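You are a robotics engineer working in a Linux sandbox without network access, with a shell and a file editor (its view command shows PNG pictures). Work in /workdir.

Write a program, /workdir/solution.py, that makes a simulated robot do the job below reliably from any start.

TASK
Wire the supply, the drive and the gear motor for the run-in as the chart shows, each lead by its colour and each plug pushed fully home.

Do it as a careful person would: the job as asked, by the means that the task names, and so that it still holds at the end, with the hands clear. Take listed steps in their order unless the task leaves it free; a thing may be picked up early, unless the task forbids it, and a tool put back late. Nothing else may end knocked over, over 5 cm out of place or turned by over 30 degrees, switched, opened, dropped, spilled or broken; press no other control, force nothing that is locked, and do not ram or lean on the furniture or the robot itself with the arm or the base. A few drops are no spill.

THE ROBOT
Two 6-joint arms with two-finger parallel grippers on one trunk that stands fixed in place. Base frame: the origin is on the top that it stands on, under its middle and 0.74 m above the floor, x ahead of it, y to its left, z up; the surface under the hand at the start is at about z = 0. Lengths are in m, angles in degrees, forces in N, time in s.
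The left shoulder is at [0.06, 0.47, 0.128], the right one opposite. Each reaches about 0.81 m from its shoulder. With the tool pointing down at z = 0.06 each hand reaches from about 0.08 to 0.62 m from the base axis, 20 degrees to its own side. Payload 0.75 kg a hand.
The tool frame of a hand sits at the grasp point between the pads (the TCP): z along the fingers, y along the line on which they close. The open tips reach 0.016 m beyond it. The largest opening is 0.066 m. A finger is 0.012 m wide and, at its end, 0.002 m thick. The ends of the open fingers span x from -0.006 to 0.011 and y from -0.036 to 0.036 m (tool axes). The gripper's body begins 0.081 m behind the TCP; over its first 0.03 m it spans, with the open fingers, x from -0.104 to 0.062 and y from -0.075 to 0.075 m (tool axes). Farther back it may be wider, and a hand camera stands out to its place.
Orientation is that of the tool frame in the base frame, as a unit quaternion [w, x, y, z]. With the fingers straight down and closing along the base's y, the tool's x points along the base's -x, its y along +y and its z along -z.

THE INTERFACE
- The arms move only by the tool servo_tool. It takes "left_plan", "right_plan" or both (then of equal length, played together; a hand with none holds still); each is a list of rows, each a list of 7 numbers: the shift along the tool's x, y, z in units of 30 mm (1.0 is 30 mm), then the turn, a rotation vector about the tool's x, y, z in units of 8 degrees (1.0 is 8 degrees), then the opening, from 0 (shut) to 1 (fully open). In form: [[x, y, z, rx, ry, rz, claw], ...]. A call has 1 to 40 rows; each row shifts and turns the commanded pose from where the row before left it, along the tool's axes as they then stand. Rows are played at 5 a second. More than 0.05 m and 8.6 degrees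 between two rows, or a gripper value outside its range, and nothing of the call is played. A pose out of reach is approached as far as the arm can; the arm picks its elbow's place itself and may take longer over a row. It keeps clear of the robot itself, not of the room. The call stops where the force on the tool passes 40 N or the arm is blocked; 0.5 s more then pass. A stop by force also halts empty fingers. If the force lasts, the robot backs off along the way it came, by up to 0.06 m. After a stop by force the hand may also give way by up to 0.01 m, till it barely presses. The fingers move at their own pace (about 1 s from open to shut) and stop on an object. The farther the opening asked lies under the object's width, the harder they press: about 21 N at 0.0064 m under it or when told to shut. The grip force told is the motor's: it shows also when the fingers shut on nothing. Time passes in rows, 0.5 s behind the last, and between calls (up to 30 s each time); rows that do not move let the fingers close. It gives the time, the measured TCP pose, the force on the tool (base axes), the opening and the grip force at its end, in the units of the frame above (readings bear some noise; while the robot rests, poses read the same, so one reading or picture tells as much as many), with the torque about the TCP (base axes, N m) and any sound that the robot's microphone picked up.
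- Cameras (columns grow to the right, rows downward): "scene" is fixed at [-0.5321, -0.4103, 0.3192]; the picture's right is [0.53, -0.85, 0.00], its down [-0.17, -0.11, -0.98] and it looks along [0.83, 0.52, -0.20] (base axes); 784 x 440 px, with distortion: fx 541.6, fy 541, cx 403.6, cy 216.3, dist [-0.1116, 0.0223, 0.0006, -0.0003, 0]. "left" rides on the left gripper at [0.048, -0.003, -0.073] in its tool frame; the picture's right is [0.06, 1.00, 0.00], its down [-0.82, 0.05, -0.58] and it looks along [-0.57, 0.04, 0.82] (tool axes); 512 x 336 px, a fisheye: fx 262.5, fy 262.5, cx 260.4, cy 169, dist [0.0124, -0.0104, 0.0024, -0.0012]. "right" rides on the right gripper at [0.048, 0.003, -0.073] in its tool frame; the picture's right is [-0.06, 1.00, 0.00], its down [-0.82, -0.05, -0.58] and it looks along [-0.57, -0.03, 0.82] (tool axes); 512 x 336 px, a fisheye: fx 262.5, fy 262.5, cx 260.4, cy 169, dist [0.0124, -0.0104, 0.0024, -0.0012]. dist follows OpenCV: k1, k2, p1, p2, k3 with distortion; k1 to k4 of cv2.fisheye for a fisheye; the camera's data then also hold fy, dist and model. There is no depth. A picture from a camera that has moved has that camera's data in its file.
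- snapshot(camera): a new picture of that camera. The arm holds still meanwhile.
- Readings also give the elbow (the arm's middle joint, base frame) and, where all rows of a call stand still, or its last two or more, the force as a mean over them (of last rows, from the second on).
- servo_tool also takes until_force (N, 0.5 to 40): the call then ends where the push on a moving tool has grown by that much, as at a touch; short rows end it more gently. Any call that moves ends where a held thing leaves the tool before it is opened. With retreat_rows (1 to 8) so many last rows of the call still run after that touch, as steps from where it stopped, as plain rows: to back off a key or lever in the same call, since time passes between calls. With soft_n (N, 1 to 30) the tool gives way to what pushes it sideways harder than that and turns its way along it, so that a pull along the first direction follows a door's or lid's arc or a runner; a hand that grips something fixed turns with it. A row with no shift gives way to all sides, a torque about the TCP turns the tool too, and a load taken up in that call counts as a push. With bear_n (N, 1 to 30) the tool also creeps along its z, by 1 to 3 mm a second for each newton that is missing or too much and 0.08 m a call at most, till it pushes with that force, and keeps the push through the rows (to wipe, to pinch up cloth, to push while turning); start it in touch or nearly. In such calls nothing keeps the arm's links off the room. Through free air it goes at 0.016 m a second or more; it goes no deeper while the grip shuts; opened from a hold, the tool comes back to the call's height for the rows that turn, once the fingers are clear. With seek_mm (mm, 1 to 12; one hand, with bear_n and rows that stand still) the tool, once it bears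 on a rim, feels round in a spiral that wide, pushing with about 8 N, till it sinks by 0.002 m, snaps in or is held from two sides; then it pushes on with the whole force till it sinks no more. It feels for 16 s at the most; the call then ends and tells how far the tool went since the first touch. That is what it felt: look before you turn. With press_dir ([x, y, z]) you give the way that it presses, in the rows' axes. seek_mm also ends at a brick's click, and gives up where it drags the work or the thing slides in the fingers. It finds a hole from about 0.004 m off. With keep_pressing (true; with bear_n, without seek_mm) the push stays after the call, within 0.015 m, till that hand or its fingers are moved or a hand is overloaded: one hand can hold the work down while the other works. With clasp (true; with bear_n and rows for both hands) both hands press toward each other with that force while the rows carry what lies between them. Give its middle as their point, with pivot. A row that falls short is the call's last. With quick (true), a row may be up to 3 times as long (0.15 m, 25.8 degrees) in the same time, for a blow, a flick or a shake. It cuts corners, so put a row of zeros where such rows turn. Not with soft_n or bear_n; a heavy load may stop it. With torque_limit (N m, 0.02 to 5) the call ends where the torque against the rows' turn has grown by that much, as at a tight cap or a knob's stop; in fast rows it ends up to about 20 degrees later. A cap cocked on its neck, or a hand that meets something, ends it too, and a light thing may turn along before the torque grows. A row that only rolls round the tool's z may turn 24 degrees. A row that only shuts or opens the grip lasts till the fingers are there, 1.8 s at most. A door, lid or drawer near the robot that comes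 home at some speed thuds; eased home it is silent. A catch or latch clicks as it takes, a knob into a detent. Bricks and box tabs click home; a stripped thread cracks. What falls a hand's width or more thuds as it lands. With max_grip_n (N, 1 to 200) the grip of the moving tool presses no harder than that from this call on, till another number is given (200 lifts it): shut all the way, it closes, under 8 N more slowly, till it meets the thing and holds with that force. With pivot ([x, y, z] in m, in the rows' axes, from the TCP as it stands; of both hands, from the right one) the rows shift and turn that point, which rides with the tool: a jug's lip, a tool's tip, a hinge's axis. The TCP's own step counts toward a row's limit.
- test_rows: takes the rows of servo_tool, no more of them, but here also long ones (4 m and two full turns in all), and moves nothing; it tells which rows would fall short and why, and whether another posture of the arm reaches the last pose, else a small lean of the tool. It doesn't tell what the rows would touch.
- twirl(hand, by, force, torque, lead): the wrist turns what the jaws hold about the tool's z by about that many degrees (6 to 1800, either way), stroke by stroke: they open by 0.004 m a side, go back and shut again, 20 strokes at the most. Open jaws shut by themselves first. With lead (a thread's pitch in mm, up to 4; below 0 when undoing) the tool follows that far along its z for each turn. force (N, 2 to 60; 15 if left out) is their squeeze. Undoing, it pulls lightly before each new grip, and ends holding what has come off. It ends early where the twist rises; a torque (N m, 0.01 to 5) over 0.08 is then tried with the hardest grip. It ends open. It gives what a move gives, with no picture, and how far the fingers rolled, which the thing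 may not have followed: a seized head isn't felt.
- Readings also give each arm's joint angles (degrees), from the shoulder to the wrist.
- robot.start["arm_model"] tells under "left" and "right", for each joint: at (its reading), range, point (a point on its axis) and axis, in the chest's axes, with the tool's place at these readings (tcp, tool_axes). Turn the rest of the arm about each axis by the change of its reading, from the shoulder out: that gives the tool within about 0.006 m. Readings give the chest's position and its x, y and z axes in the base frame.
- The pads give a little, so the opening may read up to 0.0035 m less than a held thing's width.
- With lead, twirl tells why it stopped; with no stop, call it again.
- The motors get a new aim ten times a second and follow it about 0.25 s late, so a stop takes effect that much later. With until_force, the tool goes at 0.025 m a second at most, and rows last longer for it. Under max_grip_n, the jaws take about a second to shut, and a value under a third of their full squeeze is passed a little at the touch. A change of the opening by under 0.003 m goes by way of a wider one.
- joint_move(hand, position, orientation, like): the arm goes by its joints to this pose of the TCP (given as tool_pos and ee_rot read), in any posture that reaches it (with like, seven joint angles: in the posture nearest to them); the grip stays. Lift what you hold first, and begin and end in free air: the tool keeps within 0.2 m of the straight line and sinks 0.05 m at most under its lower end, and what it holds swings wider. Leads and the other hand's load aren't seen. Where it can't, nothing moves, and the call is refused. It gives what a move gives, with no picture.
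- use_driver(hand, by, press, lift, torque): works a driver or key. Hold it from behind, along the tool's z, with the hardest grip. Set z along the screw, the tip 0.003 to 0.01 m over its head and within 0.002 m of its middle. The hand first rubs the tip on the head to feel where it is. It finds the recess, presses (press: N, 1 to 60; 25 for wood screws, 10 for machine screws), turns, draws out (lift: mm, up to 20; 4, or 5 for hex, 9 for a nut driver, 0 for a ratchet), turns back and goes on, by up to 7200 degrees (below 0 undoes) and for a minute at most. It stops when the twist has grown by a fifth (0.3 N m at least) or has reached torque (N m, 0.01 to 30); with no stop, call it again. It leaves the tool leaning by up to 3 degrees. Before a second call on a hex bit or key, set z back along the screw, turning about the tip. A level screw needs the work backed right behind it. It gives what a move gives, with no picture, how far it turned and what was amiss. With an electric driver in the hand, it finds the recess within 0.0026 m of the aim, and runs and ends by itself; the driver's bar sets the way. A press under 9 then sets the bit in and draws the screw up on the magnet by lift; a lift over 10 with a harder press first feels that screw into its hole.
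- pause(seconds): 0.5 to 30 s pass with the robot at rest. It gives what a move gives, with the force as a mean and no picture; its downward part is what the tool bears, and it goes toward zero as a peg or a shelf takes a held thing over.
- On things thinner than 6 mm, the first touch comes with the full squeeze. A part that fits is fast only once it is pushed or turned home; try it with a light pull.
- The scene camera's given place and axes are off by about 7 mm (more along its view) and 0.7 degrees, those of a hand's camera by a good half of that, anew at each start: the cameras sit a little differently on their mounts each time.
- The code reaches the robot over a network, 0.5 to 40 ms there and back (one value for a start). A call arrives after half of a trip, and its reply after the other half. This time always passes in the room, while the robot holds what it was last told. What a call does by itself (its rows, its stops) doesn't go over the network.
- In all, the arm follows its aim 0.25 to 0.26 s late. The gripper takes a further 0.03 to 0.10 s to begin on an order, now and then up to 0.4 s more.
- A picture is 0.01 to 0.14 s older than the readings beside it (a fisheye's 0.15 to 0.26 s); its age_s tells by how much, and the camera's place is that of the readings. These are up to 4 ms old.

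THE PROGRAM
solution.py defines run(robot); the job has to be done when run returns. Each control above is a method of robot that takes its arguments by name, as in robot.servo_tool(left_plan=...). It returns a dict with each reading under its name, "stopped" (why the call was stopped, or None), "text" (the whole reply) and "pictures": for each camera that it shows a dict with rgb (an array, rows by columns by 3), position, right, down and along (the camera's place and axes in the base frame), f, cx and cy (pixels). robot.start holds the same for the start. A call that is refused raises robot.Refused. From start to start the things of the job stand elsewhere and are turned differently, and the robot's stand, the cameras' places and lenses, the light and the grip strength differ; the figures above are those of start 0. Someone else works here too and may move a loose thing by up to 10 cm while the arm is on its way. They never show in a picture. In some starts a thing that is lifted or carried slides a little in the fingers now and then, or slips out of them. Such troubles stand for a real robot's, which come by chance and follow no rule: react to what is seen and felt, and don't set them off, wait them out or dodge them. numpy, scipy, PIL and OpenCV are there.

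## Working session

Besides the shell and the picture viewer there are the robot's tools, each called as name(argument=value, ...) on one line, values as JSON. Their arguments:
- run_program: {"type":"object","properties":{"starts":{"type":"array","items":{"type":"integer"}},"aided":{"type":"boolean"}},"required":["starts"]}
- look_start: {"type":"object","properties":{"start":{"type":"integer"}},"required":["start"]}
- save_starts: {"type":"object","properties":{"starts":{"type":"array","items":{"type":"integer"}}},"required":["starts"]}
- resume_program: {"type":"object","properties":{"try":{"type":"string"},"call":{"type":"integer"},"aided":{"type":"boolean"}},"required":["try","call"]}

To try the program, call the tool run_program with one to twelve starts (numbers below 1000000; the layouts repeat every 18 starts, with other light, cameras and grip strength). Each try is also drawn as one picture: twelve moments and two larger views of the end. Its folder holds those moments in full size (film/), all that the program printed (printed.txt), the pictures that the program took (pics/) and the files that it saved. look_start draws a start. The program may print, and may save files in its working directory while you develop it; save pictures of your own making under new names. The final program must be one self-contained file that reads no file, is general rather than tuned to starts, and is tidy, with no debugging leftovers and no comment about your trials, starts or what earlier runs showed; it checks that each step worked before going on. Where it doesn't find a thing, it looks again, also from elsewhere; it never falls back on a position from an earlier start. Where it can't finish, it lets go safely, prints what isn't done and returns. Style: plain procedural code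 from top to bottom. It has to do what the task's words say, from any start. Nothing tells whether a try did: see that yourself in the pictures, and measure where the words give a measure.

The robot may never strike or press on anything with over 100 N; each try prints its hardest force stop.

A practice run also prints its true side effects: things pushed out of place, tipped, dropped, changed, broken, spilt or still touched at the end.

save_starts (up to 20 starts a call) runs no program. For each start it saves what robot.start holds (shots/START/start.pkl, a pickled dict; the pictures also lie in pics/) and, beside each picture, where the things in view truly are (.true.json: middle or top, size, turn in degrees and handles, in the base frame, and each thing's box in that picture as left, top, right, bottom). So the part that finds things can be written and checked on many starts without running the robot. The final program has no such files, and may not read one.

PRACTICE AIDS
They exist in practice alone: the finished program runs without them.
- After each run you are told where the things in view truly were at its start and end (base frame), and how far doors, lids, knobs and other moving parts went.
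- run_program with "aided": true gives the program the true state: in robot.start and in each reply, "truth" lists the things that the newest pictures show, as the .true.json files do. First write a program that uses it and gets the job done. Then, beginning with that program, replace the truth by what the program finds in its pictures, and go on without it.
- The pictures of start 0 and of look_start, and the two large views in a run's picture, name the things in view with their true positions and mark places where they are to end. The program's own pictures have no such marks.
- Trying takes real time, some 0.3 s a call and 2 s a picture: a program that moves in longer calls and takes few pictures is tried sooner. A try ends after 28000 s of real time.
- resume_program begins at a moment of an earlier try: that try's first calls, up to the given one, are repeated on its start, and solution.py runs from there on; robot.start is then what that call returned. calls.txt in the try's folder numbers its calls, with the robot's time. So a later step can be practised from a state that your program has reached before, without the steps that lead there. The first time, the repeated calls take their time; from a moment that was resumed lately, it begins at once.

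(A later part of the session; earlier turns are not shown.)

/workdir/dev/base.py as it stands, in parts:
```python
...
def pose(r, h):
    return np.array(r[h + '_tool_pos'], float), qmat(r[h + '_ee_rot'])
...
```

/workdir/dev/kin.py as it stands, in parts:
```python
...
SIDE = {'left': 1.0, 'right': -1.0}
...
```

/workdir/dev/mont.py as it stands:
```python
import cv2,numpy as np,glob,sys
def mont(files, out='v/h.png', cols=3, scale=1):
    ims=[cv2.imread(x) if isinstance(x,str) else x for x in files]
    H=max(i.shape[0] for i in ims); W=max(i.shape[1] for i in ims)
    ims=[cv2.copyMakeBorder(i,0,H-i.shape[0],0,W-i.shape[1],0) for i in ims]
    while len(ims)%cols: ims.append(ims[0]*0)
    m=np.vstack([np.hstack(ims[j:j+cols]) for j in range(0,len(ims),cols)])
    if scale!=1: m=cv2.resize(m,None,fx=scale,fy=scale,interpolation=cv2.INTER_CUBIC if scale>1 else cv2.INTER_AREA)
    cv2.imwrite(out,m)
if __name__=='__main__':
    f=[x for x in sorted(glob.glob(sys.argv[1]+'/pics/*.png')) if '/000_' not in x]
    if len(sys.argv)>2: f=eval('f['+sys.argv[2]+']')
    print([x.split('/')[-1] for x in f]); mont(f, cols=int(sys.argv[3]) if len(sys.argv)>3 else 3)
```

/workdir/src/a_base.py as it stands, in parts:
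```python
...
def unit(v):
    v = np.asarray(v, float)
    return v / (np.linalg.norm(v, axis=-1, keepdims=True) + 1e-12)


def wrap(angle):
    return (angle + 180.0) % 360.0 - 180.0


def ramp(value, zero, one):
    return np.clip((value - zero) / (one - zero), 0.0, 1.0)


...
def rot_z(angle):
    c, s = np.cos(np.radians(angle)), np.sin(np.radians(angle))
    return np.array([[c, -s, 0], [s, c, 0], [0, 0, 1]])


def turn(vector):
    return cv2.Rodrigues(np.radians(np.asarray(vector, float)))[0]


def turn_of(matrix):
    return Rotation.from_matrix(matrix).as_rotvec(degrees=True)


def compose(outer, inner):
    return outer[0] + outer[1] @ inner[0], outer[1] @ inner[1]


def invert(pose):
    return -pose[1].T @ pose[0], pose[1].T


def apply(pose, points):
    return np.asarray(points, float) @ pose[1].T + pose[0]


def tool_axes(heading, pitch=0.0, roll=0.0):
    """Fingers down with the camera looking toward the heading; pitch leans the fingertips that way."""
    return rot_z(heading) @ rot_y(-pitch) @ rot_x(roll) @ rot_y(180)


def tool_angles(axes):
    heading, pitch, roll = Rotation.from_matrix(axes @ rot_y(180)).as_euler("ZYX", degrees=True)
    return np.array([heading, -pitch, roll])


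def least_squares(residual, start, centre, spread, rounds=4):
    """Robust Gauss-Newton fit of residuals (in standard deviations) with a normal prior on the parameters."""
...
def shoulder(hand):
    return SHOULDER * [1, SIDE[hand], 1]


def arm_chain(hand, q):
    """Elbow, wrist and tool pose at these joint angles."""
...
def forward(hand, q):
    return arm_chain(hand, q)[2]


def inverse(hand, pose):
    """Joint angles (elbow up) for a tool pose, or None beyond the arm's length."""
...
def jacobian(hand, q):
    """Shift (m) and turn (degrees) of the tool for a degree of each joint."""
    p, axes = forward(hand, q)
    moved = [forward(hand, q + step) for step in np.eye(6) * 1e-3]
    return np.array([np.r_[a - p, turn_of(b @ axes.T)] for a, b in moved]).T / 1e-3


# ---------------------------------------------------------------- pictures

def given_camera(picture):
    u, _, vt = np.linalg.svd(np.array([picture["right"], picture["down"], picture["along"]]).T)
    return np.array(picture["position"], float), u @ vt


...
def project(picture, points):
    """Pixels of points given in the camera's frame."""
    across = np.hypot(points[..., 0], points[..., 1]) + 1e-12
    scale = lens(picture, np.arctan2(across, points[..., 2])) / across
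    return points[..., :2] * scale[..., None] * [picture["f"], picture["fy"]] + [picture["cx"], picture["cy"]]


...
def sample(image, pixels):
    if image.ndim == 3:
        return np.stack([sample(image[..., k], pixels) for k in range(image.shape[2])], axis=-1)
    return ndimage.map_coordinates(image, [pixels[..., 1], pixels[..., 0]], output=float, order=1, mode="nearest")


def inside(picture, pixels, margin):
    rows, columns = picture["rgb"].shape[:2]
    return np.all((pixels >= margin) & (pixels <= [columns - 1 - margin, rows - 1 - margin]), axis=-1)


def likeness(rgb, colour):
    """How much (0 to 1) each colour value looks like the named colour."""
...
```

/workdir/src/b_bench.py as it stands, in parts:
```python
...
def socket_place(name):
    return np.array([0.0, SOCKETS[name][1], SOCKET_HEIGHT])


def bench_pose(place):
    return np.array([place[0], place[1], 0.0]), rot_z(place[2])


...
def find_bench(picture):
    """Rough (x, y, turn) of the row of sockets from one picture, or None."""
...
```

```bash
cd /workdir; cat > src/c_move.py <<'EOF'


# ---------------------------------------------------------------- moving the arms

def take_reading(job, reply):
    """Keep the joint angles (sharpened by the finer reading of the tool's place) and the grip of both arms."""
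    for hand in HANDS:
        q = np.delete(np.array(reply[hand + "_joint angles"], float), 2)
        slope = jacobian(hand, q)[:3]
        miss = reply[hand + "_tool_pos"] - forward(hand, q)[0]
        job[hand]["q"] = q + slope.T @ np.linalg.solve(slope @ slope.T + 0.003 ** 2 * np.eye(3), miss)
        job[hand]["opening"] = reply[hand + "_opening"]
        job[hand]["force"] = np.array(reply.get(hand + "_mean force", reply[hand + "_wrist_force"]), float)


def tool(job, hand, q=None):
    """The true pose of the tool in the bench frame."""
    q = job[hand]["q"] if q is None else q
    return compose(invert(bench_pose(job["bench"])), forward(hand, q + job[hand]["errors"][:6]))


def joints_for(job, hand, pose):
    """The joint readings at which the tool truly has this pose, or None where the arm cannot."""
    q = inverse(hand, compose(bench_pose(job["bench"]), pose))
    if q is None:
        return None
    q = q - job[hand]["errors"][:6]
    return q if np.all(q > JOINT_LOW) and np.all(q < JOINT_HIGH) else None


def friction_lag(hand, q):
    """How far each joint's command must lead it to move it downward (row 0) or upward (row 1)."""
    out = np.hypot(*(arm_chain(hand, q)[1] - shoulder(hand))[:2])
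    return np.array([[-0.1, -0.05 - 5.3 * out, -0.6, -0.25, -0.25, -0.1],
                     [0.12, 0.55 - 1.9 * out, 0.15, 0.05, 0.1, 0.2]])


def send(job, hand, aims, opening=None, rest=1):
    """Play commanded joint angles as rows and wait; True if the arm was not stopped."""
    arm = job[hand]
    arm["claw"] = arm["claw"] if opening is None else float(np.clip(opening / FULL_OPENING, 0, 1))
    rows, last = [], forward(hand, arm["aim"])
    for aim in aims:
        goal = forward(hand, aim)
        spin = turn_of(last[1].T @ goal[1])
        parts = int(max(np.linalg.norm(goal[0] - last[0]) / 0.045, np.linalg.norm(spin) / 8.2)) + 1
        for part in range(parts):
            axes = last[1] @ turn(spin * part / parts)
            rows.append([*(axes.T @ (goal[0] - last[0]) / parts / 0.03), *(spin / parts / 8), arm["claw"]])
        last, arm["aim"] = goal, aim
    rows += [[0.0] * 6 + [arm["claw"]]] * rest
    for first in range(0, len(rows), 40):
        reply = job["robot"].servo_tool(**{hand + "_plan": np.array(rows[first:first + 40]).tolist()})
        take_reading(job, reply)
        if reply["stopped"] or any("out of reach" in key for key in reply):
            arm["aim"] = arm["q"].copy()
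            arm["unsure"] = not (reply["stopped"] and "now the measured one" in reply["stopped"])
            return False
    return True


def follow(job, hand, path, opening=None, rest=1, learn=0.6):
    """Lead the joints through these angles, each command ahead by the joint's friction, and learn that friction."""
    arm = job[hand]
    aims, last, lag, way = [], arm["q"], arm["aim"] - arm["q"], np.full(6, -1)
    for q in path:
        way = np.where(q - last > 0.02, 1, np.where(q - last < -0.02, 0, way))
        lag = np.where(way < 0, lag, (friction_lag(hand, q) + arm["lag"])[way, np.arange(6)])
        aims.append(q + lag)
        last = q
    free = send(job, hand, aims, opening, rest)
    if free:
        for joint in np.flatnonzero(way >= 0):
            arm["lag"][way[joint], joint] += learn * np.clip(last[joint] - arm["q"][joint], -0.5, 0.5)
        arm["lag"] = np.clip(arm["lag"], -1.2, 1.2)
    return free


def straight_path(job, hand, start, goal, step=0.02):
    """Joint angles along the straight line between two sets of joint angles, or None where it leaves the reach."""
    ends = []
    for q in (start, goal):
        place, axes = tool(job, hand, q)
        angles = tool_angles(axes)
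        wound = SIDE[hand] * (q[5] - q[0]) - job["bench"][2]
        angles[0] = wound + wrap(angles[0] - wound)
        ends.append(np.r_[place, angles])
    change = ends[1] - ends[0]
    count = int(max(np.linalg.norm(change[:3]) / step, np.linalg.norm(change[3:]) / 7.0)) + 1
    path = []
    for k in range(1, count):
        between = ends[0] + change * k / count
        path.append(joints_for(job, hand, (between[:3], tool_axes(*between[3:]))))
    return None if any(q is None for q in path) else path + [goal]


def nudge_for(job, hand, pose, point):
    """The joint step that brings a point of the tool to its place in this pose; the angles count for less."""
    arm = job[hand]
    now = tool(job, hand)
    to_bench = rot_z(-job["bench"][2])
    slope = jacobian(hand, arm["q"] + arm["errors"][:6])
    spin = to_bench @ slope[3:]
    shift = to_bench @ slope[:3] + np.cross(np.radians(spin.T), now[1] @ point).T
    miss = np.r_[(apply(pose, point) - apply(now, point)) / 0.0003, turn_of(pose[1] @ now[1].T) / 0.6]
    slope = np.vstack([shift / 0.0003, spin / 0.6])
    return np.linalg.solve(slope.T @ slope + 0.05 * np.eye(6), slope.T @ miss)
EOF
cat > src/d_calib.py <<'EOF'


# ---------------------------------------------------------------- calibration on the sockets

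def camera_in_tool(arm, errors=None):
    errors = arm["errors"] if errors is None else errors
    return arm["mount"][0] + errors[6:9], arm["mount"][1] @ turn(errors[9:])


def camera_of(job, view, bench=None, errors=None):
    """The true pose in the bench frame of the camera that took a view."""
    arm = job[view["hand"]]
    errors = arm["errors"] if errors is None else errors
    in_base = compose(forward(view["hand"], view["q"] + errors[:6]), camera_in_tool(arm, errors))
    return compose(invert(bench_pose(job["bench"] if bench is None else bench)), in_base)


def look(job, hand):
    view = dict(job["robot"].snapshot(camera=hand)["pictures"][hand])
    view.update(hand=hand, q=job[hand]["q"].copy(), opening=job[hand]["opening"])
    view["image"] = np.asarray(view["rgb"], np.float32)
    return view


def find_edges(view, pixels, normals, reach, is_edge):
    """Along each outward normal, the sub-pixel place of the nearest step from a thing to its surroundings.

    is_edge(inner, outer) rates the colours on both sides of a step from 0 to 1.  Gives the places and their ratings.
    """
    steps = np.arange(-reach - 3, reach + 3.01, 0.5)
    profile = sample(view["image"], pixels[:, None] + normals[:, None] * steps[:, None])
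    inner, outer = (profile[:, 1:-11] + profile[:, :-12]) / 2, (profile[:, 11:-1] + profile[:, 12:]) / 2
    rating = is_edge(inner, outer)
    sharpness = np.linalg.norm(profile[:, 8:-4] - profile[:, 4:-8], axis=-1)
    best = np.argmax(rating * sharpness * (1 - 0.4 * abs(steps[6:-6]) / reach), axis=1)
    each = np.arange(len(pixels))
    inner, outer = inner[each, best], outer[each, best]
    window = profile[each[:, None], best[:, None] + np.arange(2, 11)]
    across = outer - inner
    weights = across + 2.0 * (across @ [0.3, 0.59, 0.11])[:, None] * [0.9, 1.77, 0.33]
    share = ((window - inner[:, None]) * weights[:, None]).sum(-1) / ((across * weights).sum(-1)[:, None] + 1e-6)
    places = pixels + normals * (steps[6:-6][best] + 2.25 - 0.5 * np.clip(share, -0.2, 1.2).sum(axis=1))[:, None]
    return places, rating[each, best] * ramp(np.linalg.norm(across, axis=-1), 8, 20) * inside(view, places, 4)


def disc_rim(name, count=32, radius=DISC_RADIUS):
    angles = np.arange(count) * 2 * np.pi / count
    return socket_place(name) + radius * np.c_[0 * angles, np.cos(angles), np.sin(angles)]


def outline_normals(outline):
    along = np.roll(outline, -1, axis=0) - np.roll(outline, 1, axis=0)
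    normals = unit(along[:, ::-1] * [1, -1])
    return normals * np.sign((normals * (outline - outline.mean(axis=0))).sum())


def face_likeness(rgb):
    top, low = rgb.max(axis=-1), rgb.min(axis=-1)
    return ramp((top - low) / (top + 10), 0.42, 0.3) * ramp(rgb[..., 1], 26, 40)


def disc_edges(view, camera, search):
    """Points of the discs' rims, their pixels and normals; search is how many pixels the camera may be off."""
    to_camera, rims = invert(camera), {}
    for name in SOCKETS:
        sight = camera[0] - socket_place(name)
        outline = project(view, apply(to_camera, disc_rim(name)))
        if -unit(sight)[0] > 0.22 and np.linalg.norm(sight) < 0.42 and inside(view, outline.mean(axis=0), 0):
            rims[name] = outline
    scores = {}
    for name, outline in rims.items():
        middle = outline.mean(axis=0)
        shifts = np.stack(np.meshgrid(*[np.arange(-search, search + 1.0)] * 2), axis=-1)[..., None, :]
        like = likeness(view["image"], SOCKETS[name][0])
        inner = sample(like, middle + 0.72 * (outline[::2] - middle) + shifts)
        outer = sample(face_likeness(view["image"]) * (1 - like), middle + 1.3 * (outline[::2] - middle) + shifts)
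        scores[name] = (inner * outer).mean(axis=-1)
    found = []
    if scores:
        together = sum(ndimage.maximum_filter(score, 1 + search // 3) ** 2 for score in scores.values())
        near = together > together.max() - 1e-6
        near = ndimage.binary_dilation(near, np.ones((3, 3)), iterations=1 + search // 5)
    for name, score in scores.items():
        score = ndimage.gaussian_filter(score, 1.0) * near
        row, column = np.unravel_index(np.argmax(score), score.shape)
        if score[row, column] < (0.5 if search > 8 else 0.2):
            continue
        colour, normals = SOCKETS[name][0], outline_normals(rims[name])
        pixels, rating = find_edges(
            view, rims[name] + [column - search, row - search], normals, 3,
            lambda inner, outer: likeness(inner, colour) * face_likeness(outer) * ramp(outer[..., 1] / (inner.min(axis=-1) + 4), 1.4, 2))
        good = rating > 0.5
        if good.sum() >= 9:
            found.append((name, disc_rim(name)[good], pixels[good], normals[good]))
    return found


def edge_misses(view, to_camera, points, pixels, normals):
    return ((project(view, apply(to_camera, points)) - pixels) * normals).sum(axis=-1)


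def disc_misses(view, camera, discs):
    points, pixels, normals = (np.concatenate([disc[k] for disc in discs]) for k in (1, 2, 3))
    return edge_misses(view, invert(camera), points, pixels, normals)


def calibrate(job):
    """Fit the bench's place, the joints' zero errors and the cameras' mounts to all views of the discs."""
    views = [view for view in job["views"] if view["discs"]]
    spread = np.r_[0.015, 0.015, 1.0, np.tile(np.r_[0.8, 0.8, 0.8, 2.0, 2.0, 3.0, [0.003] * 3, [0.3] * 3], 2)]
    whiteners = []

    def misses(x, view, wobble=0.0):
        errors = x[3:].reshape(2, 12)[HANDS.index(view["hand"])]
        return disc_misses(view, camera_of(job, dict(view, q=view["q"] + wobble), x[:3], errors), view["discs"])

    def residual(x):
        parts = [whitener @ misses(x, view) for whitener, view in zip(whiteners, views)]
        for hand, errors in zip(HANDS, x[3:].reshape(2, 12)):
            if job[hand]["tips"] is not None:
                view, pixels = job[hand]["tips"]
                tips = apply(invert(camera_in_tool(job[hand], errors)), tip_corners(view["opening"]))
                parts.append((project(view, tips) - pixels).ravel() / 0.7)
        return np.concatenate(parts + [np.zeros(0)])

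    x = np.r_[job["bench"], job["left"]["errors"], job["right"]["errors"]]
    for view in views:
        slope = np.array([misses(x, view, step) - misses(x, view) for step in np.eye(6) * JOINT_WOBBLE])
        sizes, ways = np.linalg.eigh(slope.T @ slope + EDGE_NOISE ** 2 * np.eye(slope.shape[1]))
        whiteners.append((ways / np.sqrt(sizes)) @ ways.T)
    x = least_squares(residual, x, np.r_[job["rough bench"], np.zeros(24)], spread, rounds=5)
    job["bench"], job["left"]["errors"], job["right"]["errors"] = x[:3], x[3:15], x[15:]


def tip_corners(opening):
    return np.array([[0.006, -opening / 2, TIP_REACH], [0.006, opening / 2, TIP_REACH]])

JOINT_WOBBLE = 0.08
EDGE_NOISE = 0.4
EOF
cat > dev/t_cal.py <<'EOF'
import sys,pickle,time; sys.path.insert(0,'/workdir/dev')
from mont import mont
exec(''.join(open(f'/workdir/src/{f}.py').read() for f in ('a_base','b_bench','c_move','d_calib')))
np.set_printoptions(precision=3,suppress=True,linewidth=200)
def newjob(s):
    job={'views':[]}
    job['bench']=job['rough bench']=find_bench(s['pictures']['scene'])
    for h in HANDS: job[h]={'errors':np.zeros(12),'tips':None}
    take_reading(job,s)
    for h in HANDS: job[h]['mount']=compose(invert(forward(h,job[h]['q'])),given_camera(s['pictures'][h]))
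    return job
def load5(st,verbose=False):
    job=newjob(pickle.load(open(f'/workdir/shots/{st}/start.pkl','rb')))
    S=pickle.load(open(f'/workdir/runs/005_start{st}/log.pkl','rb')); t=time.time()
    for h,pic,r,p,R,tr in S:
        take_reading(job,r); v=dict(pic,hand=h,q=job[h]['q'].copy(),opening=job[h]['opening'],image=pic['rgb'].astype(np.float32),truth=tr)
        n=sum(len(w['discs']) for w in job['views'] if w['hand']==h)
        v['discs']=disc_edges(v,camera_of(job,v),45 if n<6 else 14); job['views'].append(v)
        if n<12: calibrate(job)
    calibrate(job)
    for v in job['views']: v['discs']=disc_edges(v,camera_of(job,v),6)
    calibrate(job)
    print(st,time.time()-t,job['bench'],[len(v['discs']) for v in job['views']])
    for h in HANDS: print(job[h]['errors']*np.r_[[1]*6,[1000]*3,1,1,1])
    return job
if __name__=='__main__':
  for st in (0,1,2):
    job=load5(st); pickle.dump(job,open(f'/workdir/dev/job5_{st}.pkl','wb'))
    W=[];E=[];rad={}
    for v in job['views']:
        if v['discs']:
            f=lambda w: disc_misses(v,camera_of(job,dict(v,q=v['q']+w)),v['discs'])/EDGE_NOISE
            w=least_squares(f,np.zeros(6),np.zeros(6),np.full(6,JOINT_WOBBLE)); W.append(w); E.append((f(0).std()*EDGE_NOISE,f(w).std()*EDGE_NOISE))
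            for d in v['discs']:
                if len(d[1])>28: rad.setdefault(v['hand'][0]+SOCKETS[d[0]][0],[]).append(disc_misses(v,camera_of(job,dict(v,q=v['q']+w)),[d]).mean())
    print(np.std(W,0),np.median(E,0),np.max(E,0),{k:round(float(np.mean(x)),2) for k,x in rad.items()})
EOF
python3 dev/t_cal.py
```

```text
0 29.537131309509277 [ 0.231 -0.007  0.263] [6, 7, 3, 5, 4, 6, 5, 3, 5, 5, 5, 4, 3, 4, 5, 3, 5, 6, 4, 1, 5, 3, 6, 7, 2, 2, 3, 3, 4, 5, 4, 4, 2, 3, 4, 5, 5, 5, 4, 5, 1, 1, 5, 6]
[-0.126  0.013 -0.599  1.264  1.293 -1.911  2.889  4.146 -6.839 -0.014  0.101  0.049]
[-0.773 -0.467 -0.238  4.17   0.072  1.282  2.913  5.042  0.647  0.345  0.261  0.149]
[0.138 0.072 0.07  0.095 0.063 0.073] [1.156 0.187] [3.127 1.861] {'lred': 0.14, 'lblack': 0.16, 'lorange': 0.08, 'lgreen': 0.09, 'rred': 0.14, 'rblack': 0.13, 'rorange': 0.07, 'rgreen': 0.08}
1 27.61791205406189 [ 0.235 -0.058  0.012] [6, 7, 2, 5, 3, 5, 4, 2, 5, 3, 4, 3, 3, 5, 6, 2, 5, 5, 1, 2, 5, 3, 6, 7, 3, 4, 3, 3, 2, 3, 5, 3, 3, 4, 5, 6, 4, 2, 3, 4, 2, 0, 6, 5]
[ 0.029 -0.383  0.123 -0.127 -0.029 -4.269 -1.044  0.087 -1.487 -0.095 -0.115 -0.029]
[-0.574  0.373 -0.445  1.383  0.861  2.267 -3.186  3.109  4.915  0.003  0.137  0.091]
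[0.041 0.033 0.031 0.038 0.034 0.044] [0.429 0.188] [1.873 1.642] {'lred': -0.05, 'lblack': -0.05, 'lorange': -0.01, 'lgreen': -0.13, 'rred': 0.01, 'rblack': 0.02, 'rorange': -0.03, 'rgreen': 0.0}
2 29.469498872756958 [ 0.231 -0.061 -0.912] [6, 7, 2, 6, 3, 5, 4, 2, 6, 3, 3, 3, 4, 5, 6, 3, 4, 5, 2, 2, 5, 5, 5, 5, 3, 3, 3, 3, 2, 4, 5, 3, 5, 3, 2, 4, 5, 4, 4, 6, 2, 1, 6, 3]
[ 0.322 -0.151  0.005  2.244 -1.1   -4.033  3.761  4.784  1.851 -0.084 -0.285 -0.203]
[-1.762 -0.566  0.171  2.777  3.647  4.811 -2.565 -0.042 -5.226  0.203  0.134  0.153]
[0.05  0.062 0.052 0.053 0.046 0.048] [0.621 0.217] [1.798 1.693] {'lred': 0.02, 'lblack': -0.0, 'lorange': 0.05, 'lgreen': 0.05, 'rred': -0.01, 'rorange': -0.01, 'rgreen': -0.01, 'rblack': -0.01}
```

```bash
cd /workdir; ls; ls dev src runs; wc -l src/*; cat src/a_base.py
```

```text
dev
pics
runs
shots
solution.py
src
start0
v
dev:
an6.py
an7.py
ba0.py
ba1.pkl
ba1.py
ba2.py
ba3.py
base.py
cam.py
discs0.py
e1.py
e2.py
e3.py
e4.py
e5.py
e6.py
edge.py
job5_0.pkl
job5_1.pkl
job5_2.pkl
kin.py
mont.py
t_bench.py
t_cal.py

runs:
002_start11
003_start0
004_start0
005_start0
005_start1
005_start2
006_start0
007_start0
008_start0
008_start3

src:
a_base.py
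b_bench.py
c_move.py
d_calib.py
  210 src/a_base.py
   59 src/b_bench.py
  107 src/c_move.py
  139 src/d_calib.py
  515 total
"""Wire the supply, the drive and the gear motor with the four coloured leads.

Lengths are in metres and angles in degrees.  The bench frame has its origin on the bench under the middle of the
drive's face, x into the faces, y to the left along them and z up.  A pose is a pair (position, rotation matrix).
"""
import itertools

import cv2
import numpy as np
from scipy import ndimage
from scipy.spatial.transform import Rotation

HANDS = ("left", "right")
SIDE = {"left": 1.0, "right": -1.0}
COLOURS = ("red", "black", "orange", "green")

# The three faces stand in one plane; each socket is a coloured disc at this place along it.
SOCKETS = {
    "24 V": ("red", 0.299), "12 V": ("red", 0.249), "0 V": ("black", 0.199),
    "+": ("red", 0.081), "-": ("black", 0.029), "MOTOR": ("orange", -0.027), "ENCODER": ("green", -0.083),
    "motor POWER": ("orange", -0.2115), "motor ENCODER": ("green", -0.2695),
}
SOCKET_HEIGHT = 0.05
DISC_RADIUS = 0.0135

# The arm: shoulder, elbow offset, link lengths and joint ranges.
SHOULDER = np.array([0.06, 0.47, 0.1283])
ELBOW = np.array([0.05956, 0.0, 0.3])
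FOREARM = 0.3
HAND_LENGTH = 0.2
JOINT_LOW = np.array([-172.0, -100.0, 8.0, -120.0, 12.0, -172.5])
JOINT_HIGH = np.array([172.0, 67.0, 174.0, 120.0, 122.0, 172.5])
FULL_OPENING = 0.066
TIP_REACH = 0.016


# ---------------------------------------------------------------- geometry

def unit(v):
    v = np.asarray(v, float)
    return v / (np.linalg.norm(v, axis=-1, keepdims=True) + 1e-12)


def wrap(angle):
    return (angle + 180.0) % 360.0 - 180.0


def ramp(value, zero, one):
    return np.clip((value - zero) / (one - zero), 0.0, 1.0)


def rot_x(angle):
    c, s = np.cos(np.radians(angle)), np.sin(np.radians(angle))
    return np.array([[1, 0, 0], [0, c, -s], [0, s, c]])


def rot_y(angle):
    c, s = np.cos(np.radians(angle)), np.sin(np.radians(angle))
    return np.array([[c, 0, s], [0, 1, 0], [-s, 0, c]])


def rot_z(angle):
    c, s = np.cos(np.radians(angle)), np.sin(np.radians(angle))
    return np.array([[c, -s, 0], [s, c, 0], [0, 0, 1]])


def turn(vector):
    return cv2.Rodrigues(np.radians(np.asarray(vector, float)))[0]


def turn_of(matrix):
    return Rotation.from_matrix(matrix).as_rotvec(degrees=True)


def compose(outer, inner):
    return outer[0] + outer[1] @ inner[0], outer[1] @ inner[1]


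def invert(pose):
    return -pose[1].T @ pose[0], pose[1].T


def apply(pose, points):
    return np.asarray(points, float) @ pose[1].T + pose[0]


def tool_axes(heading, pitch=0.0, roll=0.0):
    """Fingers down with the camera looking toward the heading; pitch leans the fingertips that way."""
    return rot_z(heading) @ rot_y(-pitch) @ rot_x(roll) @ rot_y(180)


def tool_angles(axes):
    heading, pitch, roll = Rotation.from_matrix(axes @ rot_y(180)).as_euler("ZYX", degrees=True)
    return np.array([heading, -pitch, roll])


def least_squares(residual, start, centre, spread, rounds=4):
    """Robust Gauss-Newton fit of residuals (in standard deviations) with a normal prior on the parameters."""
    x = np.array(start, float)
    for done in range(rounds):
        error = residual(x)
        slope = np.array([(residual(x + step) - error) / 1e-3 for step in np.diag(spread) * 1e-3]).T
        scale = max(2.0, 2.0 * np.median(abs(error))) if len(error) else 1.0
        weighted = slope / (1.0 + (error / scale) ** 2)[:, None] if done else slope
        x -= spread * np.linalg.solve(weighted.T @ slope + np.eye(len(x)), weighted.T @ error + (x - centre) / spread)
    return x


# ---------------------------------------------------------------- kinematics

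def shoulder(hand):
    return SHOULDER * [1, SIDE[hand], 1]


def arm_chain(hand, q):
    """Elbow, wrist and tool pose at these joint angles."""
    upper = rot_z(-SIDE[hand] * q[0]) @ rot_y(q[1])
    fore = upper @ rot_y(q[2] - 90)
    axes = fore @ rot_x(-SIDE[hand] * q[3]) @ rot_y(q[4]) @ rot_x(-SIDE[hand] * q[5]) @ rot_y(90)
    elbow = shoulder(hand) + upper @ ELBOW
    wrist = elbow + FOREARM * fore[:, 0]
    return elbow, wrist, (wrist + HAND_LENGTH * axes[:, 2], axes)


def forward(hand, q):
    return arm_chain(hand, q)[2]


def inverse(hand, pose):
    """Joint angles (elbow up) for a tool pose, or None beyond the arm's length."""
    to_wrist = pose[0] - HAND_LENGTH * pose[1][:, 2] - shoulder(hand)
    out, span, upper = np.hypot(*to_wrist[:2]), np.linalg.norm(to_wrist), np.linalg.norm(ELBOW)
    if not 0.05 < span < upper + FOREARM - 1e-4:
        return None
    swing = np.degrees(np.arctan2(to_wrist[1], to_wrist[0]))
    rise = np.arctan2(to_wrist[2], out) + np.arccos((upper ** 2 + span ** 2 - FOREARM ** 2) / (2 * upper * span))
    lean = 90 - np.degrees(rise + np.arctan2(ELBOW[0], ELBOW[2]))
    droop = np.degrees(np.arctan2(upper * np.sin(rise) - to_wrist[2], out - upper * np.cos(rise)))
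    m = (rot_z(swing) @ rot_y(droop)).T @ pose[1] @ rot_y(-90)
    twist, bend, roll = np.degrees([np.arctan2(m[1, 0], -m[2, 0]), np.arccos(np.clip(m[0, 0], -1, 1)),
                                    np.arctan2(m[0, 1], m[0, 2])])
    return np.array([-SIDE[hand] * swing, lean, droop - lean + 90, -SIDE[hand] * twist, bend, -SIDE[hand] * roll])


def jacobian(hand, q):
    """Shift (m) and turn (degrees) of the tool for a degree of each joint."""
    p, axes = forward(hand, q)
    moved = [forward(hand, q + step) for step in np.eye(6) * 1e-3]
    return np.array([np.r_[a - p, turn_of(b @ axes.T)] for a, b in moved]).T / 1e-3


# ---------------------------------------------------------------- pictures

def given_camera(picture):
    u, _, vt = np.linalg.svd(np.array([picture["right"], picture["down"], picture["along"]]).T)
    return np.array(picture["position"], float), u @ vt


def lens(picture, slope):
    """Distance from the picture's middle, in focal lengths, of a ray this many radians off the axis."""
    k = picture["dist"]
    if picture["model"] == "fisheye":
        return slope * np.polyval([k[3], k[2], k[1], k[0], 1.0], slope ** 2)
    r = np.tan(np.minimum(slope, 1.0))
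    return r * np.polyval([k[4], k[1], k[0], 1.0], r ** 2)


def project(picture, points):
    """Pixels of points given in the camera's frame."""
    across = np.hypot(points[..., 0], points[..., 1]) + 1e-12
    scale = lens(picture, np.arctan2(across, points[..., 2])) / across
    return points[..., :2] * scale[..., None] * [picture["f"], picture["fy"]] + [picture["cx"], picture["cy"]]


def rays(picture, pixels):
    flat = (np.asarray(pixels, float) - [picture["cx"], picture["cy"]]) / [picture["f"], picture["fy"]]
    slopes = np.linspace(0, 1.5 if picture["model"] == "fisheye" else 1.0, 600)
    slope = np.interp(np.linalg.norm(flat, axis=-1), lens(picture, slopes), slopes)[..., None]
    return np.concatenate([unit(flat) * np.sin(slope), np.cos(slope)], axis=-1)


def on_level(picture, camera, pixels, height):
    ray = rays(picture, pixels) @ camera[1].T
    return camera[0] + ray * ((height - camera[0][2]) / np.minimum(ray[..., 2:], -1e-3))


def sample(image, pixels):
    if image.ndim == 3:
        return np.stack([sample(image[..., k], pixels) for k in range(image.shape[2])], axis=-1)
    return ndimage.map_coordinates(image, [pixels[..., 1], pixels[..., 0]], output=float, order=1, mode="nearest")


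def inside(picture, pixels, margin):
    rows, columns = picture["rgb"].shape[:2]
    return np.all((pixels >= margin) & (pixels <= [columns - 1 - margin, rows - 1 - margin]), axis=-1)


def likeness(rgb, colour):
    """How much (0 to 1) each colour value looks like the named colour."""
    r, g, b = np.moveaxis(np.asarray(rgb, np.float32), -1, 0)
    hue = (g - b) / (np.maximum(r - np.minimum(g, b), 0) + 5)
    if colour == "red":
        return ramp((r - np.maximum(g, b)) / (r + 10), 0.2, 0.42) * ramp(hue, 0.24, 0.14)
    if colour == "orange":
        return ramp((r - b) / (r + 10), 0.3, 0.5) * ramp(hue, 0.15, 0.25) * ramp(hue, 0.62, 0.52)
    if colour == "green":
        return ramp((g - r) / (g + 10), 0.22, 0.38) * ramp((g - b) / (g + 10), 0.04, 0.18)
    if colour == "blue":
        return ramp((b - r) / (b + 10), 0.17, 0.3) * ramp((b - g) / (b + 10), 0.0, 0.1)
    return ramp(np.maximum(np.maximum(r, g), b), 70, 40)
```

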